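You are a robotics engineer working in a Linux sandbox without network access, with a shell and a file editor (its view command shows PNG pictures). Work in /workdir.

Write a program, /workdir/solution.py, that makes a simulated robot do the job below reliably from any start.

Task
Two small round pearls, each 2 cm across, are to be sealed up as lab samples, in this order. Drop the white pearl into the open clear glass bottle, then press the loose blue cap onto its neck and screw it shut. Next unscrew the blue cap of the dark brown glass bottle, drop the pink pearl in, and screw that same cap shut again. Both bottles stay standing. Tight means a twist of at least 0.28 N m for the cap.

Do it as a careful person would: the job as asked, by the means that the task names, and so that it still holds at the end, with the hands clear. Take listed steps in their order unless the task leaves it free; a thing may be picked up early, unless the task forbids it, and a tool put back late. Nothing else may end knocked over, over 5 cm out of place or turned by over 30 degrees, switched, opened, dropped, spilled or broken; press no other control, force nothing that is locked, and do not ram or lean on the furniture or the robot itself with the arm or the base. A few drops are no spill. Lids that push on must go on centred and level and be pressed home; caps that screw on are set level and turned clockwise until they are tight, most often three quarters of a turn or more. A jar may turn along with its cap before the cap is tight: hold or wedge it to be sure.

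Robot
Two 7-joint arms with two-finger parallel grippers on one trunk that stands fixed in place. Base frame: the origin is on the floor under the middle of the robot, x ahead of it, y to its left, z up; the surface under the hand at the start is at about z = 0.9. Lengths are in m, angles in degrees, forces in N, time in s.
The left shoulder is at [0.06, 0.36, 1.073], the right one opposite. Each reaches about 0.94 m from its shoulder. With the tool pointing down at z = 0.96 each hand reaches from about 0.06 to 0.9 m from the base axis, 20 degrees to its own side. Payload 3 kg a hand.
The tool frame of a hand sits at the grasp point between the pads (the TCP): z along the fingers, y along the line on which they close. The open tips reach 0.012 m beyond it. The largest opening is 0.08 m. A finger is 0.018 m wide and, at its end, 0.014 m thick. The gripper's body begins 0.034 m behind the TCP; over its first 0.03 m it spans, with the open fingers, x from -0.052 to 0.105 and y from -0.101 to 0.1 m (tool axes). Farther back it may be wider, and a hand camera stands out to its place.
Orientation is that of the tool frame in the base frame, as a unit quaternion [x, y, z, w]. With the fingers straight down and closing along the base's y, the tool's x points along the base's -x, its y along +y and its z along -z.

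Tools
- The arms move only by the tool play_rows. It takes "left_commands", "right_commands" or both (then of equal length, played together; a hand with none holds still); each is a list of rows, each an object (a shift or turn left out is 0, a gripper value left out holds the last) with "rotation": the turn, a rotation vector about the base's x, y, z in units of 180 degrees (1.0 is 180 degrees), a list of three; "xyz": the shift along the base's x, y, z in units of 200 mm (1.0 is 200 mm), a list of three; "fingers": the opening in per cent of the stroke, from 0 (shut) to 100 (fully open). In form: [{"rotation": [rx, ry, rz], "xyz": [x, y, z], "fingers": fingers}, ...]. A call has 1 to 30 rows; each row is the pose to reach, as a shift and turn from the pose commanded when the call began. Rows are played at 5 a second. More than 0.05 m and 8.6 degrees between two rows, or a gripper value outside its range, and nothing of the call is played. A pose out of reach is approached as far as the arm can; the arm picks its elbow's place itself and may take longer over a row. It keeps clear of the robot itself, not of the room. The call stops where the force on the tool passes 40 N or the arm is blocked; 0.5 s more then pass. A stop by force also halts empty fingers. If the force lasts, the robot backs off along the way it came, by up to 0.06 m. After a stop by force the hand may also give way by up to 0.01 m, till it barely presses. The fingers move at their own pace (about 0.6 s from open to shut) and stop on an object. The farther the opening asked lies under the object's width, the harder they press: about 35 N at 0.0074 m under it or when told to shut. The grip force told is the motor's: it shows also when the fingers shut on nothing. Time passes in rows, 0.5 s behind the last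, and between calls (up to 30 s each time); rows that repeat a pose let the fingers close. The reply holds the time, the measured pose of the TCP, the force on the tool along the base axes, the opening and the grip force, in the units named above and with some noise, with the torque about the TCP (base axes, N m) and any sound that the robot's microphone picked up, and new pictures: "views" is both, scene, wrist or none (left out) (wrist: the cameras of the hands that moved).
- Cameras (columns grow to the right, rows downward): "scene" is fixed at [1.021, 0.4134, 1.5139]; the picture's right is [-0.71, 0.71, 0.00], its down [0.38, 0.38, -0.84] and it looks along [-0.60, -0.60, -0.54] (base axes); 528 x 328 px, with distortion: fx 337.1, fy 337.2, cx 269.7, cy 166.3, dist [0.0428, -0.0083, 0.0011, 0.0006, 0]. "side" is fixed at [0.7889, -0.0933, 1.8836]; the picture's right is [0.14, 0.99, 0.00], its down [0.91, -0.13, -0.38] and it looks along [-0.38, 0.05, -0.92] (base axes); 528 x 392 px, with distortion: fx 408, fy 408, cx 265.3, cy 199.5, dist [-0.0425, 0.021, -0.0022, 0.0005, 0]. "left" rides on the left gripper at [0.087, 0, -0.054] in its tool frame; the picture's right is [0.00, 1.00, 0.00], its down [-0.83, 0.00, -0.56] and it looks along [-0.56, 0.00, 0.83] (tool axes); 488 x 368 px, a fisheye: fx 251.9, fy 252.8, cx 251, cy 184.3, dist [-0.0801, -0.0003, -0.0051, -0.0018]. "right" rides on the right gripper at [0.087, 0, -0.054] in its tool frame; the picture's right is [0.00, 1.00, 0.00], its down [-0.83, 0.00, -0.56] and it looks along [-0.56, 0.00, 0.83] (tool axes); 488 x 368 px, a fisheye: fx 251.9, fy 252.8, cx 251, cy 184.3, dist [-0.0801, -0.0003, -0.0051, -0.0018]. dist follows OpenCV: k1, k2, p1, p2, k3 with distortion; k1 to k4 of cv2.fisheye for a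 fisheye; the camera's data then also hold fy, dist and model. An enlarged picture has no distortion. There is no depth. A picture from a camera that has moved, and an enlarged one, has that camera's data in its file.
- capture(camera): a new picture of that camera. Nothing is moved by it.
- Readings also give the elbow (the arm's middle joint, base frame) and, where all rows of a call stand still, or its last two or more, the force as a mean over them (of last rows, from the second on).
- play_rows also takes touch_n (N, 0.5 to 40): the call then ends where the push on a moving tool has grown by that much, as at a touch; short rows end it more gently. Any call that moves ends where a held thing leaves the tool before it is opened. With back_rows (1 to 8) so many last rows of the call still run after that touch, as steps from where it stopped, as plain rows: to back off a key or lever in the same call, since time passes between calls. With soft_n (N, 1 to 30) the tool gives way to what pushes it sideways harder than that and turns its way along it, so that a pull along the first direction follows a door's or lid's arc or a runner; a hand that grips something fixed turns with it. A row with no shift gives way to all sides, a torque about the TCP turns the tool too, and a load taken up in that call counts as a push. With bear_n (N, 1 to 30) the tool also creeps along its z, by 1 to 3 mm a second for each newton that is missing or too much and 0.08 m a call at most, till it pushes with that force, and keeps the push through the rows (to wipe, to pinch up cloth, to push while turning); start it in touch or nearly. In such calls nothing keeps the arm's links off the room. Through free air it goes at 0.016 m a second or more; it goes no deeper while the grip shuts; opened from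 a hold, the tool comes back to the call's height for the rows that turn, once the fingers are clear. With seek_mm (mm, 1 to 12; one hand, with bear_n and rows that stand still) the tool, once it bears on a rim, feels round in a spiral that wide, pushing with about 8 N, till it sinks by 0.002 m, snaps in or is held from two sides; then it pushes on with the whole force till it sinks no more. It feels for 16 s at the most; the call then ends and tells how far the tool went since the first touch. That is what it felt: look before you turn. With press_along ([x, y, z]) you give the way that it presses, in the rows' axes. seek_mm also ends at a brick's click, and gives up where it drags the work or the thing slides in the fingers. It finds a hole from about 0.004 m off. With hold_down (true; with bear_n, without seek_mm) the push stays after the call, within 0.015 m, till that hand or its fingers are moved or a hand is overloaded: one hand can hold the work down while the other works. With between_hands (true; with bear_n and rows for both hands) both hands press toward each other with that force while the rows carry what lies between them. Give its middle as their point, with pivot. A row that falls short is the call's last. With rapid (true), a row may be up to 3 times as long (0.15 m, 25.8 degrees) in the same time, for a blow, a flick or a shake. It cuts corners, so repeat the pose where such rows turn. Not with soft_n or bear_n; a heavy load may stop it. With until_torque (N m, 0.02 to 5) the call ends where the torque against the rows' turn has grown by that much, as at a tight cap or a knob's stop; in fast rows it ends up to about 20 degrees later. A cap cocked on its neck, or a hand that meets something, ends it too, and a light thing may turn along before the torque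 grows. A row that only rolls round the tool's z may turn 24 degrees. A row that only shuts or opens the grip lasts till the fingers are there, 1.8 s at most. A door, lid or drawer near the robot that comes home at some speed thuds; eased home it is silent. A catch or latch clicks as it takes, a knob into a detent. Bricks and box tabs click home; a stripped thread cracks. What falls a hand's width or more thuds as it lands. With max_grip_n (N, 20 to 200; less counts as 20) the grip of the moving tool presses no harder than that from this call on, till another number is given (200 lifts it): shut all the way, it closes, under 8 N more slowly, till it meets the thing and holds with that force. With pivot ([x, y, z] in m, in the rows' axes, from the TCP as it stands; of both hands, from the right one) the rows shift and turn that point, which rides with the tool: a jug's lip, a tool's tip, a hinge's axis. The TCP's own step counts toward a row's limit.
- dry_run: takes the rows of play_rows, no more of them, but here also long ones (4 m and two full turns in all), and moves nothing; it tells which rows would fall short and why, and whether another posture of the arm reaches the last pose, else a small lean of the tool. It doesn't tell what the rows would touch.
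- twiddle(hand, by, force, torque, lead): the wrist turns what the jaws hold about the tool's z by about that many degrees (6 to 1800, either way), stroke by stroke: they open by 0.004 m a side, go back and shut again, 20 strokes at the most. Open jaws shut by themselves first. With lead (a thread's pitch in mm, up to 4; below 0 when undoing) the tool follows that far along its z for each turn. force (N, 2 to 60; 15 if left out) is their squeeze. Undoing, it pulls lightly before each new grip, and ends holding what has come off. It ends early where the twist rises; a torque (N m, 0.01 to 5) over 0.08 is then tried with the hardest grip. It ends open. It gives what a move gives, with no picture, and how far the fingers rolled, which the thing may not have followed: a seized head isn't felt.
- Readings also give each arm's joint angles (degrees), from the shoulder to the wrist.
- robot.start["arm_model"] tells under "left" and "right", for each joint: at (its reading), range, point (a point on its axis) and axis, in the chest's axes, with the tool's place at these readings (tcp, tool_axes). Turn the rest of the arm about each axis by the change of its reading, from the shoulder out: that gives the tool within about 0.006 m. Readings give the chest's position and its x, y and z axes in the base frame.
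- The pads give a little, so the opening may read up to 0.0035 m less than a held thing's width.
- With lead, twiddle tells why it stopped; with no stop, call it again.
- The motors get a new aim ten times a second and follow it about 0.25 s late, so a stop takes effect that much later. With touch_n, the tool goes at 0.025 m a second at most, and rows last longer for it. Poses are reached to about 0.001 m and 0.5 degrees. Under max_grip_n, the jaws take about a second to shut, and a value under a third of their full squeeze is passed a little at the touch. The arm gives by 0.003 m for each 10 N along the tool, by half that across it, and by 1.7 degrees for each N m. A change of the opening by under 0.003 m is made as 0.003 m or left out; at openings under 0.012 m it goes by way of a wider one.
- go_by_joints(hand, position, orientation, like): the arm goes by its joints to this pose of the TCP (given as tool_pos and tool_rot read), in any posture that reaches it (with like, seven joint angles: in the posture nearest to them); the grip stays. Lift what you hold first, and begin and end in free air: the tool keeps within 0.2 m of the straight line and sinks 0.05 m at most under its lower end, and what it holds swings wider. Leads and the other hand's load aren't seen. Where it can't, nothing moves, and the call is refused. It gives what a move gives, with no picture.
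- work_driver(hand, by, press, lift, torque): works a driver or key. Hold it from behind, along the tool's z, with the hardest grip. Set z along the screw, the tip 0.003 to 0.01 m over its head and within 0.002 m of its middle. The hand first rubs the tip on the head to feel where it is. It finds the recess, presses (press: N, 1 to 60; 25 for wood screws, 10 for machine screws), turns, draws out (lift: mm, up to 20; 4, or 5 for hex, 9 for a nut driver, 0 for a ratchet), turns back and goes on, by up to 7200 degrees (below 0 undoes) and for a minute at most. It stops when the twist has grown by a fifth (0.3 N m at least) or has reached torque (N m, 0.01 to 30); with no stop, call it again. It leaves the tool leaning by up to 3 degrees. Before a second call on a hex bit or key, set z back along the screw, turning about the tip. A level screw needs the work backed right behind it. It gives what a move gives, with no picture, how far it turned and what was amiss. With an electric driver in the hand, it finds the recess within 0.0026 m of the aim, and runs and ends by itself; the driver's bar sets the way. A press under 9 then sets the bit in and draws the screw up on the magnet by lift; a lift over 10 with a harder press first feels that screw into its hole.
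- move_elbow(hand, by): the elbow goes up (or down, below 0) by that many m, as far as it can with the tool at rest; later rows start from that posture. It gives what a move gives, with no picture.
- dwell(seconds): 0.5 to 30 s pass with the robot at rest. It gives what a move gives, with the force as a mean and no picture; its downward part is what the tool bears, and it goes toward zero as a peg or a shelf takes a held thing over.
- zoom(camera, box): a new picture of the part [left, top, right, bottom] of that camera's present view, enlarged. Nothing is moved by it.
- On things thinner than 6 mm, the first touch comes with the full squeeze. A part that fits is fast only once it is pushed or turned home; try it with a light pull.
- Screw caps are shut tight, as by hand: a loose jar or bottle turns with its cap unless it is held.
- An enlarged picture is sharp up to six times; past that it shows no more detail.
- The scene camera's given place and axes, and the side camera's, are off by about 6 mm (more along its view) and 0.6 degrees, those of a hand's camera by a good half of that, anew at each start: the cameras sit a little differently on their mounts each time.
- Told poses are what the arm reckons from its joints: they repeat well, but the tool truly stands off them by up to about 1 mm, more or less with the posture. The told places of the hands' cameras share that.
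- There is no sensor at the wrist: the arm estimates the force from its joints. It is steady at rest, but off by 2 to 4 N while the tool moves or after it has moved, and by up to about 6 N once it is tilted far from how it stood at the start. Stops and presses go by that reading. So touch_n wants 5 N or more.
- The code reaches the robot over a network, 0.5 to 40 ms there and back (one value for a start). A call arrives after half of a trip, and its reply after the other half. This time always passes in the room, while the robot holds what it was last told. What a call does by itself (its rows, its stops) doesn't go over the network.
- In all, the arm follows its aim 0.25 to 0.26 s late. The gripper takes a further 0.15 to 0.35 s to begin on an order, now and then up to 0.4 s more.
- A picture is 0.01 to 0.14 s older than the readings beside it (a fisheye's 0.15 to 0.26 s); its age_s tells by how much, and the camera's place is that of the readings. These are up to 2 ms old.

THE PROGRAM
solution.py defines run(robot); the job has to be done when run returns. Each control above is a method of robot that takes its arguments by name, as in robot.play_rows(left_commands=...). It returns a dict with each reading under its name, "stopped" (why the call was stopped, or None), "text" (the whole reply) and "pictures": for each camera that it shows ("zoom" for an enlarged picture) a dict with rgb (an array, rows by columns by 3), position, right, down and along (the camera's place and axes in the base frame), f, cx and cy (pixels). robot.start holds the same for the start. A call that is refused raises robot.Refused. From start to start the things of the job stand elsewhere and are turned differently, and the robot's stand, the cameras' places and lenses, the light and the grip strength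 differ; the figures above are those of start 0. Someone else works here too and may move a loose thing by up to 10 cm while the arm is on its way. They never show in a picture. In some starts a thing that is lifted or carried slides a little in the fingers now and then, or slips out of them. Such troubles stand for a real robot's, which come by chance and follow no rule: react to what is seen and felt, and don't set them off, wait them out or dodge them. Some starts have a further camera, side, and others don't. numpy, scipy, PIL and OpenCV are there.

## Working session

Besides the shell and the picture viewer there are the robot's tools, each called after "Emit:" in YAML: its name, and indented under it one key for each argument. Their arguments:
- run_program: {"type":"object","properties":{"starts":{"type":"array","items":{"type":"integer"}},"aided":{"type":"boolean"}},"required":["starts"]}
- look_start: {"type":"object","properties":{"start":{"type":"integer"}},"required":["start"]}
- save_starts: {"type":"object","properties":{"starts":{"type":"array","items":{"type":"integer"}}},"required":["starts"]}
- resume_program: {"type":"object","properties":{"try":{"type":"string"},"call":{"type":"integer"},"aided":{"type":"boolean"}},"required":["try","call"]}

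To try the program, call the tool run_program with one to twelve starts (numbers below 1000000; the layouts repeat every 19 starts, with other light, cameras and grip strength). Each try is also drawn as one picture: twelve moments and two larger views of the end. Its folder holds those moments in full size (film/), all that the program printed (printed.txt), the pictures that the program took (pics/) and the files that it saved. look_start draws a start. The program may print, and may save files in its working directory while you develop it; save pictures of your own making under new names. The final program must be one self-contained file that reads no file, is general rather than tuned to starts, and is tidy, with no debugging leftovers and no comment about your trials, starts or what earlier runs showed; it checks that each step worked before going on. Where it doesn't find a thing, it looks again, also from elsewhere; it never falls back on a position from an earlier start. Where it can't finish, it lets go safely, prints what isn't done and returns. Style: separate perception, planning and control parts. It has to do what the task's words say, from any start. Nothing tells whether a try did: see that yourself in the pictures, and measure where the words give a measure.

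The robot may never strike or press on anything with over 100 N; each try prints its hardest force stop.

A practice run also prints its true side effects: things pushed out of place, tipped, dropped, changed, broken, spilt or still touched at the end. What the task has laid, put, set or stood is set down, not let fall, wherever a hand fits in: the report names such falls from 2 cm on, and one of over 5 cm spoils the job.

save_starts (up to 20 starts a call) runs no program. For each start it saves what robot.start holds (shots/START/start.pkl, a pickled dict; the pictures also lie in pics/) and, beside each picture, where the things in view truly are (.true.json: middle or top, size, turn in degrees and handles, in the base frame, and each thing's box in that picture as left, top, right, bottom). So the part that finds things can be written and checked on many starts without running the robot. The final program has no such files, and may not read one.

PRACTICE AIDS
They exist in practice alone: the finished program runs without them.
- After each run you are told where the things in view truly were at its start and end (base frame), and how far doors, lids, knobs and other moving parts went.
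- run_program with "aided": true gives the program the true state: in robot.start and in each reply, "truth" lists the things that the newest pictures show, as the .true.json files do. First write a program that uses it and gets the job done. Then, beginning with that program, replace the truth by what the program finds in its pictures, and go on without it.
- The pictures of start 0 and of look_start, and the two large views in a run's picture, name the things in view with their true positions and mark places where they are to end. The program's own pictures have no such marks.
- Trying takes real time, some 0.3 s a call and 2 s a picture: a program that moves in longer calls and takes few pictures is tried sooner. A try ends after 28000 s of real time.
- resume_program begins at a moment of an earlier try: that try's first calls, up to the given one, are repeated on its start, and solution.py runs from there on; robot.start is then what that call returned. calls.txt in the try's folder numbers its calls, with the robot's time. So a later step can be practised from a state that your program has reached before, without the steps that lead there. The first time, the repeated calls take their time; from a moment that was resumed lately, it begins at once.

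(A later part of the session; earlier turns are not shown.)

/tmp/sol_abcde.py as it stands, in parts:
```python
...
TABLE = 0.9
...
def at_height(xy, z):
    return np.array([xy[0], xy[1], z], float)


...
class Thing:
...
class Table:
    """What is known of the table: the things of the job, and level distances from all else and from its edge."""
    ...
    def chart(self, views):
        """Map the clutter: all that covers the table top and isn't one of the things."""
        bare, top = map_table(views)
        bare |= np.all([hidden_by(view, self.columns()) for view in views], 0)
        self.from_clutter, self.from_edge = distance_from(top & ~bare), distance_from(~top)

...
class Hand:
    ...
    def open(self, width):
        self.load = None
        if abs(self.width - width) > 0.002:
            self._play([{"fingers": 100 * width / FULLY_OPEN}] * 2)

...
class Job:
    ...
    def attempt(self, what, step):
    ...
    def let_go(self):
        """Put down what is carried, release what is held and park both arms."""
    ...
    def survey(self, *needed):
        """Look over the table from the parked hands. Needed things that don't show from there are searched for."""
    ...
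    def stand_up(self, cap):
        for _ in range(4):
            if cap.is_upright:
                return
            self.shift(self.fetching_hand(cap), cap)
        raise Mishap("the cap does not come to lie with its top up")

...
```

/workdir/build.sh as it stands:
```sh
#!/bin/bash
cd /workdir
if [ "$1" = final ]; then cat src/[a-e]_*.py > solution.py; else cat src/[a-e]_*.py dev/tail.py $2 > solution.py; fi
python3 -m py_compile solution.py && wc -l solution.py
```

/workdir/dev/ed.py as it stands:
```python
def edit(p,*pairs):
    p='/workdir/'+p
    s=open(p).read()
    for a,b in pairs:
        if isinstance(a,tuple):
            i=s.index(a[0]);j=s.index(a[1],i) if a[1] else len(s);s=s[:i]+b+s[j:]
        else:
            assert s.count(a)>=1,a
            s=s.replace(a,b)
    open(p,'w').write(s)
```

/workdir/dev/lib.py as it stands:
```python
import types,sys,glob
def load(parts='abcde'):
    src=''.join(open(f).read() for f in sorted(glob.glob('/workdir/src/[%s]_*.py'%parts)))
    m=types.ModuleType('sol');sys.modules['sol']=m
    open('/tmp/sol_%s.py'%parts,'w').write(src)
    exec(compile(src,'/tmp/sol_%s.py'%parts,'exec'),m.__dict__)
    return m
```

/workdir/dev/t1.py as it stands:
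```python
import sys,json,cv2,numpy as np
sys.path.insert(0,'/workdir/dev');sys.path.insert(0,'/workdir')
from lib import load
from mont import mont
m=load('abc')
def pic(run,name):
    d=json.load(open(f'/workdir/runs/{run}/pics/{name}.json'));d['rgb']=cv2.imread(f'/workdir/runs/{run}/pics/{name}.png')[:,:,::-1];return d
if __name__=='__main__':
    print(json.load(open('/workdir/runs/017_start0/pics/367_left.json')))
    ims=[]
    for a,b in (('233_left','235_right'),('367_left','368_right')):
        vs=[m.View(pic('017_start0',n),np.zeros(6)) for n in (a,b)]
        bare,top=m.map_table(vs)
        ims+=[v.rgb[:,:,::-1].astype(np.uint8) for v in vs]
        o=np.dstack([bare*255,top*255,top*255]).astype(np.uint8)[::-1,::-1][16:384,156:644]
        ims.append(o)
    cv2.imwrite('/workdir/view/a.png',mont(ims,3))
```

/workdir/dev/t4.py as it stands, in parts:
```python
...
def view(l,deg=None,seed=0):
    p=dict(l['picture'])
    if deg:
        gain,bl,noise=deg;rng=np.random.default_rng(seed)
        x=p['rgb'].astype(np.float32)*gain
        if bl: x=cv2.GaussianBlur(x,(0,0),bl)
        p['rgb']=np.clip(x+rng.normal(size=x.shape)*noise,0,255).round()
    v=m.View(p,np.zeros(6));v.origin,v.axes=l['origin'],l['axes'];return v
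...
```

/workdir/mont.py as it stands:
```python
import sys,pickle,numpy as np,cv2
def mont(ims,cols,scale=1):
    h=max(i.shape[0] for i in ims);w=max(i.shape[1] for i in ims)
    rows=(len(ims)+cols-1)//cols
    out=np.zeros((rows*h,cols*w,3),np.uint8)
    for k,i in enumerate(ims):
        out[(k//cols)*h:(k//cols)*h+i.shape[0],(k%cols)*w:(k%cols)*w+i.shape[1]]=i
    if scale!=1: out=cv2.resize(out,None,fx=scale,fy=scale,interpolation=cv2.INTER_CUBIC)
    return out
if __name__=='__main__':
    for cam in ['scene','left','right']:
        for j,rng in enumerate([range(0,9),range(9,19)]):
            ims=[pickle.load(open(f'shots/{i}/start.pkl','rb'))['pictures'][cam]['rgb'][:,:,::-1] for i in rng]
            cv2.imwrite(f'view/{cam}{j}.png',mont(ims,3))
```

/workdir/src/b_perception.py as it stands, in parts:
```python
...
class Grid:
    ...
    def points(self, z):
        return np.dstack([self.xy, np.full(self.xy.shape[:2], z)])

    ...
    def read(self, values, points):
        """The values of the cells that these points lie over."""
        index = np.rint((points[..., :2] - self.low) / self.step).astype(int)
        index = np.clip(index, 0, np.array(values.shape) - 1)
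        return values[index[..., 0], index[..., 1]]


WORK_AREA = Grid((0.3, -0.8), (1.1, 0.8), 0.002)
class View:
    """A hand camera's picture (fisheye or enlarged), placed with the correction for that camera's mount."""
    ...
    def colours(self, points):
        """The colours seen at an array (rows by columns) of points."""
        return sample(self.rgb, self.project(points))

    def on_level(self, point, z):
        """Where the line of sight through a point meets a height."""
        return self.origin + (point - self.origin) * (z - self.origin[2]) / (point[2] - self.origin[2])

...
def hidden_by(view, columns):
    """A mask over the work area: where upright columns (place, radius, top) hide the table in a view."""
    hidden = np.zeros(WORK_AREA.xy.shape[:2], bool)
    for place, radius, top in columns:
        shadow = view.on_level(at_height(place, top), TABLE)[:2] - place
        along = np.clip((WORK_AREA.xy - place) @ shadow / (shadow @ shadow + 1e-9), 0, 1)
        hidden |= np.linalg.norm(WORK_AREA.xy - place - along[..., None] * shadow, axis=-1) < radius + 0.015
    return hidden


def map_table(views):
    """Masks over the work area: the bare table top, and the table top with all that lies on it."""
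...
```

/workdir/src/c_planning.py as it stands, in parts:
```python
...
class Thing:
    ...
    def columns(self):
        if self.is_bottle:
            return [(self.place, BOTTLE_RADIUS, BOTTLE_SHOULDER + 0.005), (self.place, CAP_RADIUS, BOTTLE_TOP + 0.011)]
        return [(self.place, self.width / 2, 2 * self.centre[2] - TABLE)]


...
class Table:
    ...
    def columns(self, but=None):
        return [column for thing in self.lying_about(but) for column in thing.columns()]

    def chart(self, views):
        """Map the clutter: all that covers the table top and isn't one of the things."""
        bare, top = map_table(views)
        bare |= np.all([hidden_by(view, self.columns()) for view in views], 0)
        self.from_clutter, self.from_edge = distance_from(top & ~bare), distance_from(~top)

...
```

```bash
cd /workdir; grep -n 'PRINT\|let_go\|>> close\|see cap \|STOP' runs/015_start1/log.txt | cut -c1-200 | sed -n 1,45p; sed -n '135,185p' runs/015_start1/calls.txt | tr '\n' ';'
```

```text
1:[0 0s] >> let_go
7:[9 6s] see cap exp [ 0.708 -0.272] range 0.87 [ 0.7019 -0.2659] dz -14.9 true [0.544, 0.147, 1.029] tilt 0 ERR [ 157.9 -412.9]
51:[56 64s] >> let_go
56:[63 66s] see cap exp [ 0.712 -0.272] range 0.58 [ 0.7116 -0.2704] dz -0.3 true [0.544, 0.147, 1.029] tilt 0 ERR [ 167.6 -417.4]
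86:[91 103s] >> let_go
89:[93 109s] >> close clear bottle
93:[99 110s] see cap exp [ 0.712 -0.272] range 0.58 [ 0.7111 -0.2707] dz -0.9 true [0.544, 0.147, 1.029] tilt 0 ERR [ 167.1 -417.7]
116:[122 161s] see cap exp [ 0.712 -0.272] range 0.58 [ 0.711  -0.2706] dz -1.1 true [0.544, 0.147, 1.029] tilt 0 ERR [ 167.  -417.6]
132:[137 192s] see cap exp [ 0.711  -0.2706] range 0.27 [ 0.7107 -0.2698] dz 0.9 true [0.71, -0.27, 0.913] tilt 0 ERR [0.7 0.2]
134:[140 194s] see cap exp [ 0.7107 -0.2698] range 0.14 [ 0.7104 -0.2698] dz -0.0 true [0.71, -0.27, 0.913] tilt 0 ERR [0.4 0.2]
139:[144 201s] pl r [0.7109, -0.2701, 1.0287] yaw 74.8 F [1.2, -0.1, -0.3] Tz -0.18 -0.2 w 0.037 g 0.1 q [6, 21, 2, 96, 0, 63, -67]    STOP stopped in row 4 (right hand): the held thing left the tool;
140:[144 201s] PRINT Trying to screw the loose cap onto the clear bottle: the cap slipped out of the right hand.
141:[144 201s] >> let_go
152:[154 218s] >> close clear bottle
156:[161 220s] see cap exp [ 0.598 -0.294] range 0.52 [ 0.5989 -0.293 ] dz 1.7 true [0.597, -0.293, 0.913] tilt 180 ERR [1.9 0. ]
174:[177 249s] see cap exp [ 0.5989 -0.293 ] range 0.27 [ 0.5985 -0.2929] dz 2.0 true [0.597, -0.293, 0.913] tilt 180 ERR [1.5 0.1]
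176:[180 252s] see cap exp [ 0.5985 -0.2929] range 0.15 [ 0.5988 -0.2928] dz 0.7 true [0.597, -0.293, 0.913] tilt 180 ERR [1.8 0.2]
196:[197 290s] PRINT Trying to screw the loose cap onto the clear bottle: the cap does not go down over the neck.
197:[197 290s] >> let_go
217:[216 321s] >> close clear bottle
221:[223 323s] see cap exp [ 0.72  -0.174] range 0.61 [ 0.722  -0.1705] dz -0.9 true [0.544, 0.147, 1.029] tilt 0 ERR [ 178.  -317.5]
238:[238 350s] see cap exp [ 0.722  -0.1705] range 0.27 [ 0.7205 -0.1703] dz 1.5 true [0.72, -0.17, 0.913] tilt 180 ERR [ 0.5 -0.3]
240:[241 353s] see cap exp [ 0.7205 -0.1703] range 0.14 [ 0.7209 -0.1697] dz 0.5 true [0.72, -0.17, 0.913] tilt 180 ERR [0.9 0.3]
257:[255 390s] PRINT Trying to screw the loose cap onto the clear bottle: the cap does not go down over the neck.
258:[255 390s] >> let_go
266:[263 402s] pl r [0.5988, -0.2, 0.918] yaw 120.1 F [1.0, 0.2, 1.9] Tz -0.35 -0.08 w 0.0454 g 33.8 q [-13, 17, 30, 124, -10, 42, -97]  {'touch_n': 7}  STOP stopped in row 6 (right hand): the force o
278:[274 420s] >> close clear bottle
282:[281 422s] see cap exp [ 0.6   -0.202] range 0.79 [ 0.6005 -0.2024] dz -23.0 true [0.544, 0.147, 1.029] tilt 0 ERR [  56.5 -349.4]
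299:[296 457s] see cap exp [ 0.6005 -0.2024] range 0.27 [ 0.6003 -0.2007] dz 1.6 true [0.6, -0.201, 0.913] tilt 180 ERR [0.3 0.3]
301:[299 460s] see cap exp [ 0.6003 -0.2007] range 0.14 [ 0.6    -0.2007] dz 0.6 true [0.6, -0.201, 0.913] tilt 180 ERR [0.  0.3]
321:[316 497s] PRINT Trying to screw the loose cap onto the clear bottle: the cap does not go down over the neck.
322:[316 497s] >> let_go
342:[335 530s] >> close clear bottle
346:[342 532s] see cap exp [ 0.72  -0.172] range 0.61 [ 0.721  -0.1698] dz -0.7 true [0.544, 0.147, 1.029] tilt 0 ERR [ 177.  -316.8]
363:[357 560s] see cap exp [ 0.721  -0.1698] range 0.27 [ 0.7201 -0.1693] dz 1.8 true [0.719, -0.169, 0.913] tilt 180 ERR [ 1.1 -0.3]
365:[360 563s] see cap exp [ 0.7201 -0.1693] range 0.14 [ 0.72   -0.1691] dz 0.5 true [0.719, -0.169, 0.913] tilt 180 ERR [ 1.  -0.1]
383:[375 600s] PRINT Trying to screw the loose cap onto the clear bottle: the cap does not go down over the neck.
384:[375 600s] >> let_go
392:[383 612s] pl r [0.5997, -0.1998, 0.9172] yaw 119.7 F [1.6, -0.9, 1.2] Tz -0.21 0.08 w 0.0454 g 34.1 q [-12, 17, 29, 124, -10, 42, -96]  {'touch_n': 7}  STOP stopped in row 7 (right hand): the for
404:[394 630s] >> close clear bottle
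408:[401 632s] see cap exp [ 0.6 -0.2] range 0.54 [ 0.6024 -0.2003] dz 0.8 true [0.544, 0.147, 1.029] tilt 0 ERR [  58.4 -347.3]
425:[416 664s] see cap exp [ 0.6024 -0.2003] range 0.27 [ 0.6011 -0.1998] dz 1.4 true [0.6, -0.2, 0.913] tilt 180 ERR [1.1 0.2]
427:[419 667s] see cap exp [ 0.6011 -0.1998] range 0.14 [ 0.6008 -0.1996] dz 0.7 true [0.6, -0.2, 0.913] tilt 180 ERR [0.8 0.4]
447:[436 703s] PRINT Trying to screw the loose cap onto the clear bottle: the cap does not go down over the neck.
448:[436 703s] >> let_go
135 190.5 s go_by_joints;136 191.5 s dwell;137 191.5 s zoom;138 193.1 s play_rows;139 194.1 s dwell;140 194.1 s zoom;141 197.0 s play_rows;142 199.1 s play_rows;143 200.2 s play_rows;144 201.2 s play_rows;145 202.7 s play_rows;146 204.2 s play_rows;147 205.7 s play_rows;148 208.0 s go_by_joints;149 209.4 s play_rows;150 210.3 s play_rows;151 212.0 s play_rows;152 213.5 s play_rows;153 216.3 s go_by_joints;154 218.2 s go_by_joints;155 219.2 s dwell;156 219.3 s capture;157 220.3 s dwell;158 220.3 s capture;159 220.8 s zoom;160 221.0 s zoom;161 221.2 s zoom;162 221.4 s zoom;163 231.1 s go_by_joints;164 233.0 s go_by_joints;165 234.1 s dwell;166 234.1 s zoom;167 235.2 s play_rows;168 236.2 s dwell;169 236.2 s zoom;170 241.2 s play_rows;171 243.1 s play_rows;172 243.8 s play_rows;173 245.3 s play_rows;174 246.9 s play_rows;175 248.4 s go_by_joints;176 249.4 s dwell;177 249.4 s zoom;178 250.9 s play_rows;179 251.9 s dwell;180 251.9 s zoom;181 254.9 s play_rows;182 256.4 s play_rows;183 257.5 s play_rows;184 259.6 s play_rows;185 264.2 s go_by_joints;
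```

```bash
cd /workdir; cat > dev/x_roll.py <<'E'
def _main(robot):
    j = Job(robot)
    j.white.on_table = False
    j.let_go()
    j.attempt("prepare", j.prepare)
    def roll():
        j.survey(j.cap)
        j.stand_up(j.cap)
    print(j.attempt("roll", roll))
E
./build.sh dev dev/x_roll.py
```

```text
1742 solution.py
```

Emit:
resume_program:
  try: "015_start1"
  call: 154
  aided: true

```text
start 1: the program ran to its end; ended at 361 s after 124 calls; force stops 0; side effects: none; picture: runs/018_start1/film.png
truly, at the start (base frame, m): coin pearl middle [0.552, -0.287, 0.906], turned -86.0 degrees; lab bottle top [0.658, 0.087, 0.905], turned -159.0 degrees; lab bottle middle [0.658, 0.087, 0.968], turned -159.0 degrees; lab bottle middle [0.544, 0.147, 0.968], turned -94.0 degrees; coin pearl middle [0.745, 0.06, 0.906], turned -13.0 degrees; lab bottle top [0.544, 0.147, 0.905], turned -94.0 degrees; cap middle [0.544, 0.147, 1.029], turned -94.0 degrees
truly, at the end (base frame, m): coin pearl middle [0.615, -0.022, 0.911], turned -102.0 degrees; lab bottle top [0.629, -0.02, 0.905], turned -164.0 degrees; lab bottle middle [0.629, -0.02, 0.968], turned -164.0 degrees; lab bottle middle [0.544, 0.147, 0.968], turned -94.0 degrees; coin pearl middle [0.745, 0.06, 0.906], turned -13.0 degrees; lab bottle top [0.544, 0.147, 0.905], turned -94.0 degrees; cap middle [0.544, 0.147, 1.029], turned -94.0 degrees
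truly, parts that move: flat-nose pliers moving handle turns from 0 (shut) to 30 (open) degrees: 5 at the start, 5 to 5 on the way, 5 at the end; round-nose pliers moving handle turns from 0 (shut) to 30 (open) degrees: 5 at the start, 5 to 5 on the way, 5 at the end
Trying to roll: the left hand has no free way to the cap.
Trying to roll: the left hand has no free way to the cap.
True
calls 122 robot time 359.5 real 343
```

```bash
cd /workdir; awk -F'[][]' '{split($2,x," "); if (x[1]>=52) print}' runs/018_start1/log.txt | sed 's/ F \[[^]]*\] Tz [-0-9.]* [-0-9.]*//' | cut -c1-210
```

```text
[52 268s] see capped exp [0.539  0.1471] range 0.45 [0.5439 0.1459] dz 0.5 sh 0.97  true [0.544, 0.147, 1.029] tilt 0 ERR [-0.1 -1.1]
[53 268s] see cap exp [ 0.602  -0.2946] range 0.52 [ 0.599  -0.2932] dz 1.5 sh 1.00 axis [-0. -0. -1.] true [0.597, -0.293, 0.913] tilt 180 ERR [ 2.  -0.2]
[54 268s] see pink exp [0.7375 0.0607] range 0.67 [0.7453 0.0586] dz -5.9 sh 1.00  true [0.745, 0.06, 0.906] tilt 0 ERR [ 0.3 -1.4]
[54 268s] >> stand_up cap
[54 268s] >> pick right cap
[54 268s] >> approach right cap
[55 273s] pl r [0.4804, -0.3963, 1.3226] yaw -0.1 w 0.0659 g 0.0      
[56 275s] go r [0.5675, -0.3462, 1.216] yaw -0.3 w 0.0659 g 0.1 q [-4, -17, 5, 119, 0, 66, 2]     
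[57 276s] go r [0.5968, -0.293, 1.1156] yaw -0.2 w 0.0659 g 0.0 q [-5, -14, 12, 136, -1, 33, 8]     
[59 277s] see cap exp [ 0.599  -0.2932] range 0.24 [ 0.5982 -0.2927] dz 0.5 sh 0.99 axis [-0. -0. -1.] true [0.597, -0.293, 0.913] tilt 180 ERR [1.2 0.3]
[60 279s] pl r [0.5956, -0.293, 0.973] yaw 0.4 w 0.0659 g 0.2      
[62 280s] see cap exp [ 0.5982 -0.2927] range 0.13 [ 0.5984 -0.2931] dz 0.2 sh 1.00 axis [-0. -0. -1.] true [0.597, -0.293, 0.913] tilt 180 ERR [ 1.4 -0.1]
[62 280s] << approach cost 41.5 az -0 tilt -25
[63 283s] pl r [0.5966, -0.2929, 0.9175] yaw -0.2 w 0.0659 g 0.0   {'touch_n': 10}   
[64 285s] pl r [0.5966, -0.2929, 0.9176] yaw -0.1 w 0.047 g 20.7 in [2 1 4] t180 y119   {'max_grip_n': 20}   
[65 286s] pl r [0.5951, -0.2928, 0.9717] yaw -0.1 w 0.047 g 20.5 in [1 1 5] t180 y119      
[66 288s] pl r [0.5974, -0.293, 1.1168] yaw -0.2 w 0.047 g 20.5 in [1 1 5] t180 y119      
[66 288s] >> put_down right
[67 296s] go r [0.6309, -0.2039, 1.1165] yaw -74.8 w 0.047 g 20.2 in [2 0 5] t100 y21 q [-6, 13, 6, 102, 51, 86, 61]     
[68 297s] pl r [0.6312, -0.2039, 0.9831] yaw -75.1 w 0.047 g 20.5 in [2 0 5] t100 y20      
[69 300s] pl r [0.6312, -0.2042, 0.9392] yaw -75.1 w 0.047 g 20.4 in [2 0 5] t100 y20   {'touch_n': 10}   
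[70 302s] pl r [0.6319, -0.2045, 0.9259] yaw -75.1 w 0.047 g 20.0 in [3 0 5] t100 y20   {'touch_n': 7}   
[71 304s] pl r [0.6319, -0.2046, 0.9259] yaw -75.1 w 0.0659 g 0.0      
[72 305s] pl r [0.6302, -0.2034, 0.9805] yaw -75.2 w 0.0659 g 0.1      
[73 307s] pl r [0.6313, -0.2042, 1.117] yaw -75.2 w 0.0659 g 0.0      
[74 308s] pl r [0.6312, -0.2042, 1.1171] yaw -75.2 w 0.0799 g 0.1      
[75 311s] go r [0.4804, -0.396, 1.323] yaw -0.1 w 0.0799 g 0.1 q [-5, -21, 0, 104, 0, 97, -5]     
[75 311s] >> survey cap
[79 312s] see mouth exp [ 0.6313 -0.0196] range 0.56 [ 0.6314 -0.0197] dz -1.1 sh 0.97  true [0.629, -0.02, 0.968] tilt 0 ERR [2.4 0.3]
[80 312s] see capped exp [0.5439 0.1459] range 0.45 [0.5437 0.146 ] dz 0.3 sh 0.97  true [0.544, 0.147, 1.029] tilt 0 ERR [-0.3 -1. ]
[81 312s] see cap exp [ 0.63 -0.2 ] range 0.56 [ 0.6388 -0.2041] dz -7.1 sh 0.97 axis [-0.26  0.97  0.  ]  
[82 312s] see pink exp [0.7453 0.0586] range 0.68 [0.7452 0.0585] dz -7.9 sh 1.00  true [0.745, 0.06, 0.906] tilt 0 ERR [ 0.2 -1.5]
[82 312s] >> pick left cap
[82 312s] >> approach left cap
[82 312s] PRINT Trying to roll: the left hand has no free way to the cap.
[82 312s] >> let_go
[82 312s] >> survey cap
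[85 312s] see mouth exp [ 0.6314 -0.0197] range 0.56 [ 0.6314 -0.0197] dz -1.2 sh 0.97  true [0.629, -0.02, 0.968] tilt 0 ERR [2.4 0.3]
[86 312s] see capped exp [0.5437 0.146 ] range 0.45 [0.5437 0.146 ] dz 0.2 sh 0.97  true [0.544, 0.147, 1.029] tilt 0 ERR [-0.3 -1. ]
[87 312s] see cap exp [ 0.6388 -0.2041] range 0.56 [ 0.6389 -0.2039] dz -6.7 sh 0.96 axis [-0.26  0.97  0.  ]  
[88 312s] see pink exp [0.7452 0.0585] range 0.68 [0.7452 0.0586] dz -6.1 sh 1.00  true [0.745, 0.06, 0.906] tilt 0 ERR [ 0.2 -1.4]
[88 312s] >> stand_up cap
[88 312s] >> pick left cap
[88 312s] >> approach left cap
[88 312s] PRINT Trying to roll: the left hand has no free way to the cap.
[88 312s] >> let_go
[88 312s] >> survey cap
[91 312s] see mouth exp [ 0.6314 -0.0197] range 0.56 [ 0.6314 -0.0196] dz -1.0 sh 0.97  true [0.629, -0.02, 0.968] tilt 0 ERR [2.4 0.4]
[92 312s] see capped exp [0.5437 0.146 ] range 0.45 [0.5437 0.146 ] dz 0.2 sh 0.97  true [0.544, 0.147, 1.029] tilt 0 ERR [-0.3 -1. ]
[93 312s] see cap exp [ 0.6389 -0.2039] range 0.56 [ 0.6389 -0.204 ] dz -6.6 sh 0.93 axis [-0.26  0.97  0.  ]  
[94 312s] see pink exp [0.7452 0.0586] range 0.68 [0.7453 0.0585] dz -5.7 sh 1.00  true [0.745, 0.06, 0.906] tilt 0 ERR [ 0.3 -1.5]
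[94 312s] >> stand_up cap
[94 312s] >> pick right cap
[94 312s] >> approach right cap
[95 320s] pl r [0.4805, -0.396, 1.323] yaw -0.1 w 0.065 g 0.1      
[96 324s] go r [0.638, -0.2027, 1.1159] yaw -75.3 w 0.065 g 0.1 q [42, 9, -24, 102, -12, 71, 98]     
[98 324s] see cap exp [ 0.6389 -0.204 ] range 0.25 [ 0.6374 -0.2036] dz -1.2 sh 1.00 axis [-0.26  0.97  0.  ] true [0.637, -0.204, 0.924] tilt 90 ERR [0.4 0.4]
[99 326s] pl r [0.6372, -0.202, 0.9831] yaw -75.2 w 0.065 g 0.0      
[101 327s] see cap exp [ 0.6374 -0.2036] range 0.14 [ 0.6375 -0.2043] dz 0.0 sh 1.00 axis [-0.25  0.97  0.  ] true [0.637, -0.204, 0.924] tilt 90 ERR [ 0.5 -0.3]
[101 327s] << approach cost 7.3 az -75 tilt -15
[102 330s] pl r [0.6375, -0.2025, 0.9275] yaw -75.1 w 0.065 g 0.1   {'touch_n': 10}   
[103 332s] pl r [0.6375, -0.2025, 0.9274] yaw -75.1 w 0.0455 g 19.9 in [-1  0  5] t88 y14   {'max_grip_n': 20}   
[104 333s] pl r [0.637, -0.2025, 0.9837] yaw -75.1 w 0.0455 g 19.9 in [-2  0  4] t88 y14      
[105 335s] pl r [0.6381, -0.203, 1.1164] yaw -75.1 w 0.0455 g 19.9 in [-2 -1  5] t88 y14      
[105 335s] >> put_down right
[106 342s] go r [0.5988, -0.2017, 1.0848] yaw -79.3 w 0.0454 g 20.4 in [-1  0  5] t51 y1 q [12, 5, -3, 110, 24, 72, 81]     
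[107 344s] go r [0.6004, -0.204, 1.1159] yaw -89.9 w 0.0454 g 19.6 in [-1  0  6] t18 y-14 q [7, 1, -6, 119, 59, 73, 65] OFF [-20, 1, 21, 120, 59, 72, 65]    
[108 345s] pl r [0.5997, -0.2045, 0.9779] yaw -90.2 w 0.0454 g 20.9 in [-1  0  6] t18 y-15      
[109 348s] pl r [0.5998, -0.2037, 0.9351] yaw -90.2 w 0.0454 g 19.9 in [-1  0  5] t18 y-15   {'touch_n': 10}   
[110 350s] pl r [0.5996, -0.2037, 0.9227] yaw -90.0 w 0.0454 g 19.8 in [-1  0  5] t17 y-15   {'touch_n': 7}  STOP stopped in row 11 (right hand): the force on the tool changed by as much as was asked; the comma
[111 352s] pl r [0.5996, -0.2037, 0.9227] yaw -90.0 w 0.0664 g 0.0      
[112 353s] pl r [0.5998, -0.2044, 0.9779] yaw -90.1 w 0.0664 g 0.0      
[113 355s] pl r [0.6002, -0.2044, 1.1161] yaw -90.1 w 0.0664 g 0.0      
[114 356s] pl r [0.6001, -0.2043, 1.116] yaw -90.0 w 0.0799 g 0.0      
[115 358s] go r [0.4799, -0.3964, 1.3229] yaw -0.1 w 0.0799 g 0.0 q [-4, -21, 0, 103, 0, 98, -5]     
[115 358s] >> survey cap
[119 360s] see mouth exp [ 0.6314 -0.0196] range 0.56 [ 0.6314 -0.0193] dz -0.9 sh 0.97  true [0.629, -0.02, 0.968] tilt 0 ERR [2.4 0.7]
[120 360s] see capped exp [0.5437 0.146 ] range 0.45 [0.5438 0.1459] dz 0.3 sh 0.97  true [0.544, 0.147, 1.029] tilt 0 ERR [-0.2 -1.1]
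[121 360s] see cap exp [ 0.6 -0.2] range 0.54 [ 0.6013 -0.1956] dz -0.3 sh 1.00 axis [0. 0. 1.]  
[122 360s] see pink exp [0.7453 0.0585] range 0.68 [0.7453 0.0585] dz -5.6 sh 1.00  true [0.745, 0.06, 0.906] tilt 0 ERR [ 0.3 -1.5]
[122 360s] >> let_go
[122 360s] PRINT True
```

View /workdir/runs/018_start1/film.png

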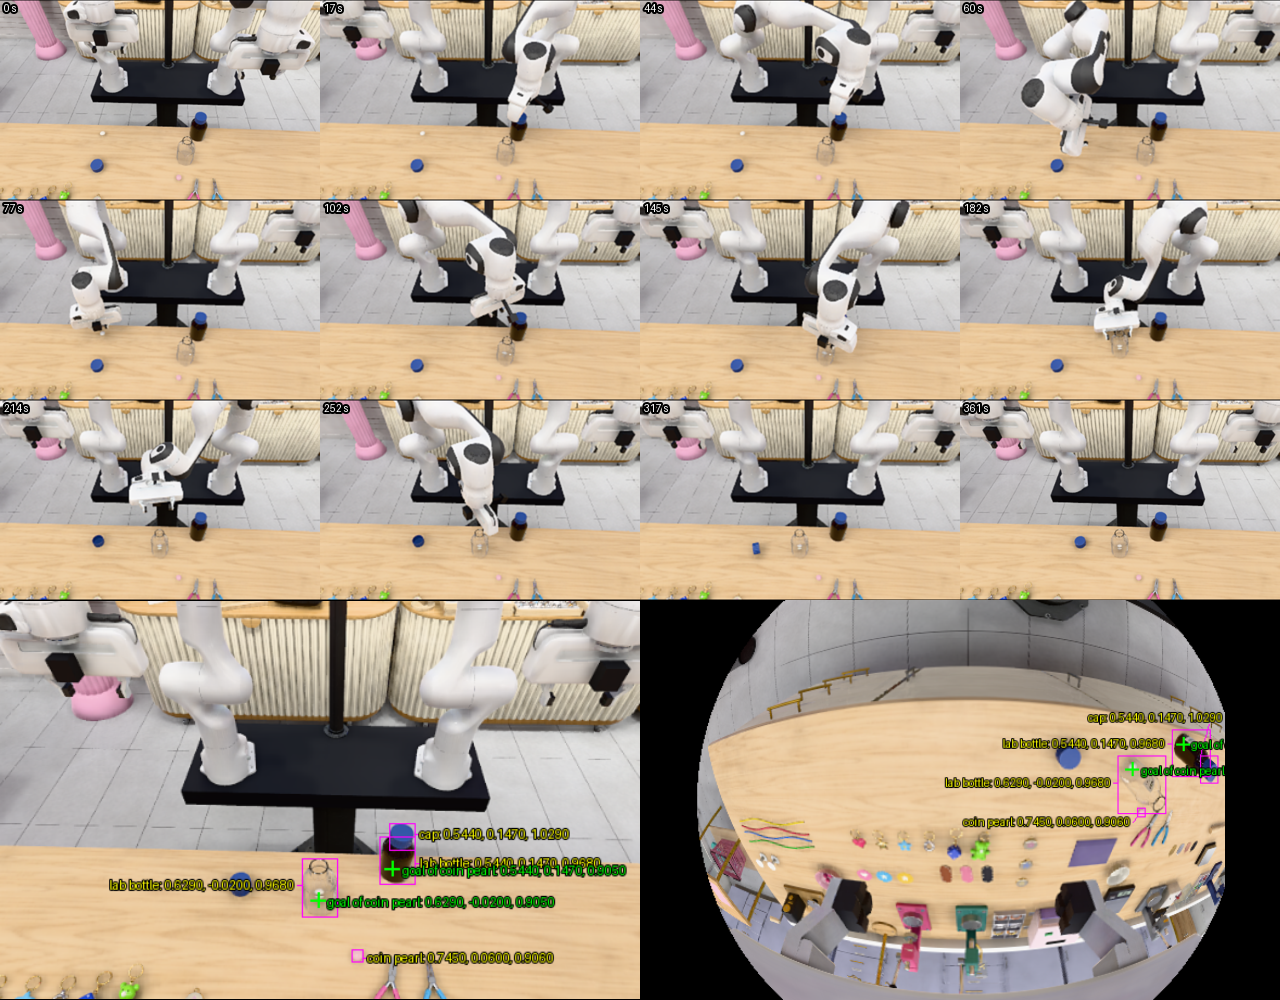

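```bash
cd /workdir; ls runs/018_start1/pics | grep png | grep -v zoom | tr '\n' ' '; cat > dev/t6.py <<'E'
from t1 import *
import glob,os,pickle
run='018_start1'
L=sorted(os.path.basename(f)[:-4] for f in glob.glob(f'/workdir/runs/{run}/pics/*_left.png'))[-4:-1]
R=sorted(os.path.basename(f)[:-4] for f in glob.glob(f'/workdir/runs/{run}/pics/*_right.png'))[-4:-1]
print(L,R)
T=[m.Thing('clear',m.OPEN_BOTTLE,0.07,False,place=np.array([0.6314,-0.0197])),m.Thing('brown',m.CAPPED_BOTTLE,0.07,True,place=np.array([0.5437,0.146])),m.Thing('cap',m.LOOSE_CAP,0.0466,place=np.array([0.6388,-0.2041]),axis=np.array([-0.26,0.97,0]))]
ims=[]
for a,b in zip(L,R):
    vs=[m.View(pic(run,n),np.zeros(6)) for n in (a,b)]
    t=m.Table(T,0,0);t.chart(vs)
    bare,top=m.map_table(vs)
    cut=lambda x:cv2.resize(x[110:230,240:360].astype(np.uint8),None,fx=3,fy=3,interpolation=0)
    ims+=[cut(v.colours(m.WORK_AREA.points(0.9))[:,:,::-1]) for v in vs]
    ims.append(cut(np.dstack([bare*255,(t.from_clutter>0)*255,top*255])))
cv2.imwrite('/workdir/view/a.png',mont(ims,3))
E
cd dev; python3 t6.py; grep '<< calibrate' ../runs/018_start1/log.txt
```

```text
183_left.png 184_right.png 186_left.png 188_right.png 236_left.png 238_right.png 266_left.png 268_right.png 273_left.png 274_right.png 279_left.png 281_right.png 309_left.png 311_right.png ['266_left', '273_left', '279_left'] ['268_right', '274_right', '281_right']
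[27 245s] << calibrate [1.8 2.9 0.7] [0.26 0.11 0.11]
[46 266s] << calibrate [ 1.8 -2.8 -1.5] [0.02 0.02 0.05]
```

View /workdir/view/a.png

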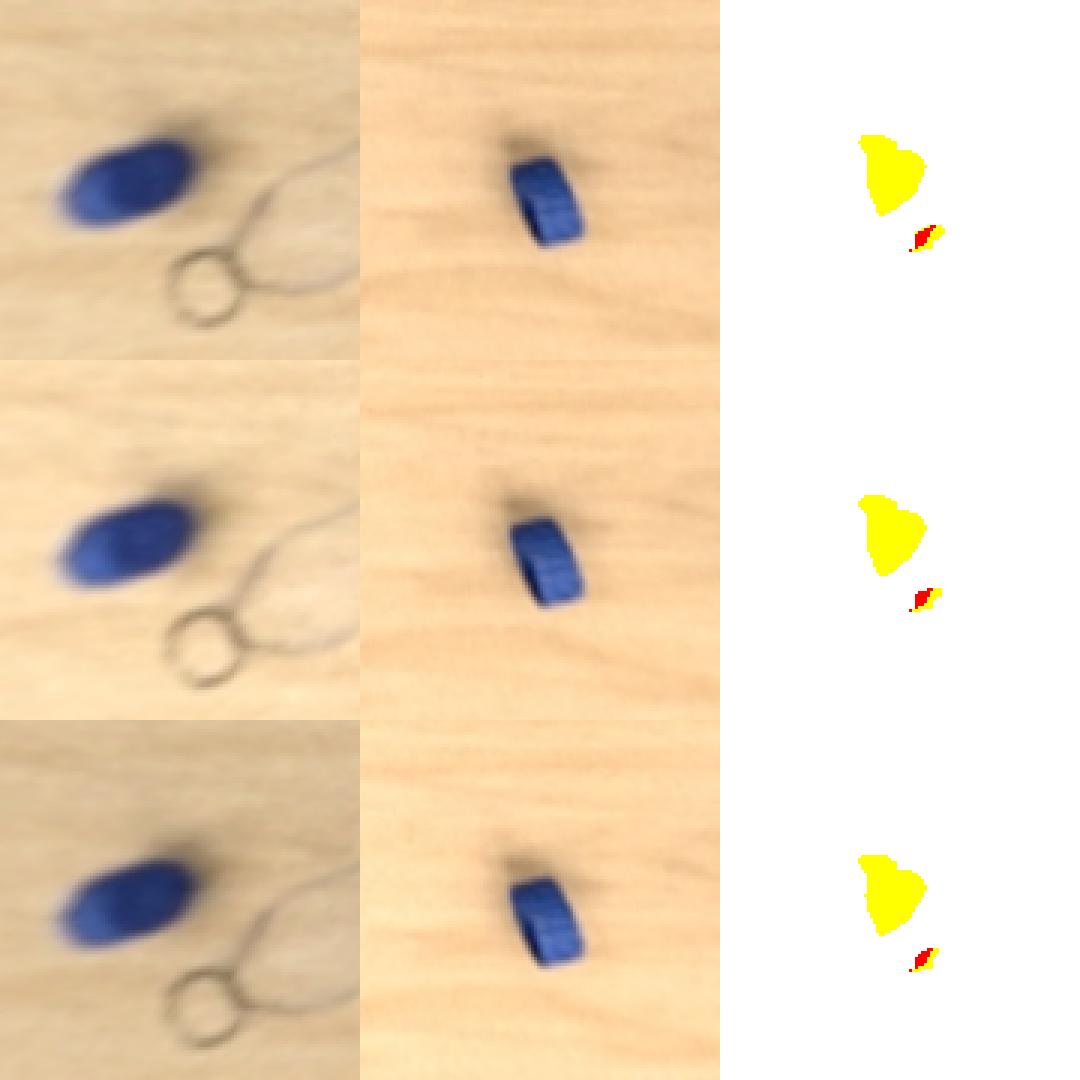

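```bash
cd /workdir; cat > dev/e1.py <<'E'
from ed import edit
edit('src/b_perception.py',
(('''        shadow = view.on_level(at_height(place, top)''','    return hidden'),
'''        stretch = (top - TABLE) / (view.origin[2] - top)
        shadow = stretch * (place - view.origin[:2])
        along = np.clip((WORK_AREA.xy - place) @ shadow / (shadow @ shadow + 1e-9), 0, 1)
        across = np.linalg.norm(WORK_AREA.xy - place - along[..., None] * shadow, axis=-1)
        hidden |= across < radius * (1 + along * stretch) + 0.015
'''))
edit('src/c_planning.py',
('''        """Map the clutter: all that covers the table top and isn't one of the things."""
        bare, top = map_table(views)
        bare |= np.all([hidden_by(view, self.columns()) for view in views], 0)
''','''        """Map the clutter: all that covers the table top and isn't one of the things, or hidden behind them."""
        bare, top = map_table(views)
        hidden = [hidden_by(view, self.columns()) for view in views]
        bare |= np.all(hidden, 0) | np.any(hidden, 0) & (self.from_clutter > 0)
'''))
E
cd dev; python3 e1.py; cat > t7.py <<'E'
import re,sys
s=open('/workdir/dev/t6.py').read().replace("m.Table(T,0,0)","m.Table(T,np.zeros(m.WORK_AREA.xy.shape[:2]),0)").replace("    bare,top=m.map_table(vs)","    bare,top=m.map_table(vs);print((t.from_clutter[110:230,240:360]==0).sum())")
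exec(s)
E
python3 t7.py; cd ..; ./build.sh
```

```text
['266_left', '273_left', '279_left'] ['268_right', '274_right', '281_right']
0
0
0
1736 solution.py
```

Emit:
run_program:
  starts: [23,26,28,37]
  aided: true

```text
start 23: the program ran to its end; ended at 781 s after 669 calls; force stops 0; side effects: none; picture: runs/019_start23/film.png
truly, at the start (base frame, m): coin pearl middle [0.599, -0.108, 0.906], turned 122.0 degrees; lab bottle top [0.572, 0.087, 0.905], turned -51.0 degrees; lab bottle middle [0.572, 0.087, 0.968], turned -51.0 degrees; lab bottle middle [0.62, 0.343, 0.968], turned 110.0 degrees; coin pearl middle [0.873, 0.126, 0.906], turned -68.0 degrees; lab bottle top [0.62, 0.343, 0.905], turned 110.0 degrees; cap middle [0.62, 0.343, 1.029], turned 110.0 degrees; cap middle [0.71, -0.17, 0.913], turned 90.0 degrees
truly, at the end (base frame, m): coin pearl middle [0.571, 0.088, 0.911], turned 152.0 degrees; lab bottle top [0.571, 0.087, 0.905], turned -51.0 degrees; lab bottle middle [0.571, 0.087, 0.968], turned -51.0 degrees; lab bottle middle [0.62, 0.343, 0.968], turned 110.0 degrees; coin pearl middle [0.873, 0.126, 0.906], turned -68.0 degrees; lab bottle top [0.62, 0.343, 0.905], turned 110.0 degrees; cap middle [0.62, 0.343, 1.029], turned 110.0 degrees; cap middle [0.571, 0.087, 1.029], turned 108.0 degrees
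truly, parts that move: round-nose pliers moving handle turns from 0 (shut) to 30 (open) degrees: 5 at the start, 5 to 5 on the way, 5 at the end; flat-nose pliers moving handle turns from 0 (shut) to 30 (open) degrees: 5 at the start, 5 to 5 on the way, 5 at the end; eyelet press lever turns from 0 (shut) to 65 (open) degrees: -0 at the start, -0 to -0 on the way, -0 at the end
Trying to unscrew the brown bottle's cap: the brown bottle is not where it was seen.
Trying to unscrew the brown bottle's cap: the brown bottle is not where it was seen.
Trying to unscrew the brown bottle's cap: the brown bottle is not where it was seen.
Trying to unscrew the brown bottle's cap: the brown bottle is not where it was seen.
Trying to unscrew the brown bottle's cap: the brown bottle is not where it was seen.
Trying to unscrew the brown bottle's cap: the brown bottle is not where it was seen.
Not done: unscrew the brown bottle's cap; drop the pink pearl into the brown bottle; screw the brown bottle shut again.
calls 669 robot time 780.8 real 1463

start 26: the program ran to its end; ended at 40 s after 66 calls; force stops 0; side effects: none; picture: runs/019_start26/film.png
truly, at the start (base frame, m): coin pearl middle [0.623, 0.078, 0.906], turned 122.0 degrees; lab bottle top [0.745, -0.047, 0.905], turned 161.0 degrees; lab bottle middle [0.745, -0.047, 0.968], turned 161.0 degrees; lab bottle middle [0.722, 0.098, 0.968], turned -66.0 degrees; coin pearl middle [0.816, 0.395, 0.906], turned 158.0 degrees; lab bottle top [0.722, 0.098, 0.905], turned -66.0 degrees; cap middle [0.722, 0.098, 1.029], turned -66.0 degrees
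truly, at the end (base frame, m): coin pearl middle [0.623, 0.078, 0.906], turned 122.0 degrees; lab bottle top [0.745, -0.047, 0.905], turned 161.0 degrees; lab bottle middle [0.745, -0.047, 0.968], turned 161.0 degrees; lab bottle middle [0.722, 0.098, 0.968], turned -66.0 degrees; coin pearl middle [0.816, 0.395, 0.906], turned 158.0 degrees; lab bottle top [0.722, 0.098, 0.905], turned -66.0 degrees
truly, parts that move: flat-nose pliers moving handle turns from 0 (shut) to 30 (open) degrees: 5 at the start, 5 to 5 on the way, 5 at the end; round-nose pliers moving handle turns from 0 (shut) to 30 (open) degrees: 5 at the start, 5 to 5 on the way, 5 at the end
Trying to find the things and check the hand cameras: the right hand has no free way to the clear bottle.
Trying to find the things and check the hand cameras: the right hand has no free way to the clear bottle.
Trying to find the things and check the hand cameras: the right hand has no free way to the clear bottle.
Trying to find the things and check the hand cameras: the right hand has no free way to the clear bottle.
Trying to find the things and check the hand cameras: the right hand has no free way to the clear bottle.
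Trying to find the things and check the hand cameras: the right hand has no free way to the clear bottle.
Not done: find the things and check the hand cameras; drop the white pearl into the clear bottle; screw the loose cap onto the clear bottle; unscrew the brown bottle's cap; drop the pink pearl into the brown bottle; screw the brown bottle shut again.
calls 66 robot time 30.4 real 116

start 28: the program ran to its end; ended at 599 s after 567 calls; force stops 0; side effects: none; picture: runs/019_start28/film.png
truly, at the start (base frame, m): coin pearl middle [0.517, 0.021, 0.906], turned -145.0 degrees; lab bottle top [0.619, -0.084, 0.905], turned -71.0 degrees; lab bottle middle [0.619, -0.084, 0.968], turned -71.0 degrees; lab bottle middle [0.751, 0.224, 0.968], turned 125.0 degrees; coin pearl middle [0.789, 0.517, 0.906], turned 74.0 degrees; lab bottle top [0.751, 0.224, 0.905], turned 125.0 degrees; cap middle [0.751, 0.224, 1.029], turned 125.0 degrees
truly, at the end (base frame, m): coin pearl middle [0.619, -0.085, 0.911], turned -103.0 degrees; lab bottle top [0.619, -0.083, 0.905], turned -74.0 degrees; lab bottle middle [0.619, -0.083, 0.968], turned -74.0 degrees; lab bottle middle [0.751, 0.224, 0.968], turned 125.0 degrees; coin pearl middle [0.789, 0.517, 0.906], turned 74.0 degrees; lab bottle top [0.751, 0.224, 0.905], turned 125.0 degrees; cap middle [0.751, 0.224, 1.029], turned 125.0 degrees; cap middle [0.619, -0.083, 1.029], turned -31.0 degrees
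truly, parts that move: flat-nose pliers moving handle turns from 0 (shut) to 30 (open) degrees: 5 at the start, 5 to 5 on the way, 5 at the end; round-nose pliers moving handle turns from 0 (shut) to 30 (open) degrees: 5 at the start, 5 to 5 on the way, 5 at the end; eyelet press lever turns from 0 (shut) to 65 (open) degrees: -0 at the start, -0 to -0 on the way, -0 at the end
Trying to screw the loose cap onto the clear bottle: the right hand was stopped: stopped in row 3 (right hand): the held thing left the tool; the commanded pose is now the measured one.
While letting go: the cap slipped out of the right hand.
Trying to unscrew the brown bottle's cap: the brown bottle is not where it was seen.
Trying to unscrew the brown bottle's cap: the brown bottle is not where it was seen.
Trying to unscrew the brown bottle's cap: the brown bottle is not where it was seen.
Trying to unscrew the brown bottle's cap: the brown bottle is not where it was seen.
Trying to unscrew the brown bottle's cap: the brown bottle is not where it was seen.
Trying to unscrew the brown bottle's cap: the brown bottle is not where it was seen.
Not done: unscrew the brown bottle's cap; drop the pink pearl into the brown bottle; screw the brown bottle shut again.
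calls 567 robot time 598.8 real 1267

start 37: the program ran to its end; ended at 624 s after 522 calls; force stops 0; side effects: none; picture: runs/019_start37/film.png
truly, at the start (base frame, m): coin pearl middle [0.719, -0.27, 0.906], turned -6.0 degrees; lab bottle middle [0.742, -0.034, 0.968], turned -137.0 degrees; lab bottle middle [0.639, 0.076, 0.968], turned 76.0 degrees; coin pearl middle [0.8, 0.485, 0.906], turned 116.0 degrees; lab bottle top [0.639, 0.076, 0.905], turned 76.0 degrees; cap middle [0.639, 0.076, 1.029], turned 76.0 degrees; cap middle [0.71, -0.22, 0.913], turned 90.0 degrees
truly, at the end (base frame, m): coin pearl middle [0.748, -0.048, 0.911], turned 109.0 degrees; lab bottle top [0.742, -0.034, 0.905], turned -136.0 degrees; lab bottle middle [0.742, -0.034, 0.968], turned -136.0 degrees; lab bottle middle [0.639, 0.076, 0.968], turned 76.0 degrees; coin pearl middle [0.8, 0.485, 0.906], turned 116.0 degrees; lab bottle top [0.639, 0.076, 0.905], turned 76.0 degrees
truly, parts that move: flat-nose pliers moving handle turns from 0 (shut) to 30 (open) degrees: 5 at the start, 5 to 5 on the way, 5 at the end; round-nose pliers moving handle turns from 0 (shut) to 30 (open) degrees: 5 at the start, 5 to 5 on the way, 5 at the end
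Trying to unscrew the brown bottle's cap: the brown bottle is not where it was seen.
Trying to unscrew the brown bottle's cap: the brown bottle is not where it was seen.
Trying to unscrew the brown bottle's cap: the brown bottle is not where it was seen.
Trying to unscrew the brown bottle's cap: the brown bottle is not where it was seen.
Trying to unscrew the brown bottle's cap: the brown bottle is not where it was seen.
Trying to unscrew the brown bottle's cap: the brown bottle is not where it was seen.
Not done: unscrew the brown bottle's cap; drop the pink pearl into the brown bottle; screw the brown bottle shut again.
calls 522 robot time 624.5 real 1336
```

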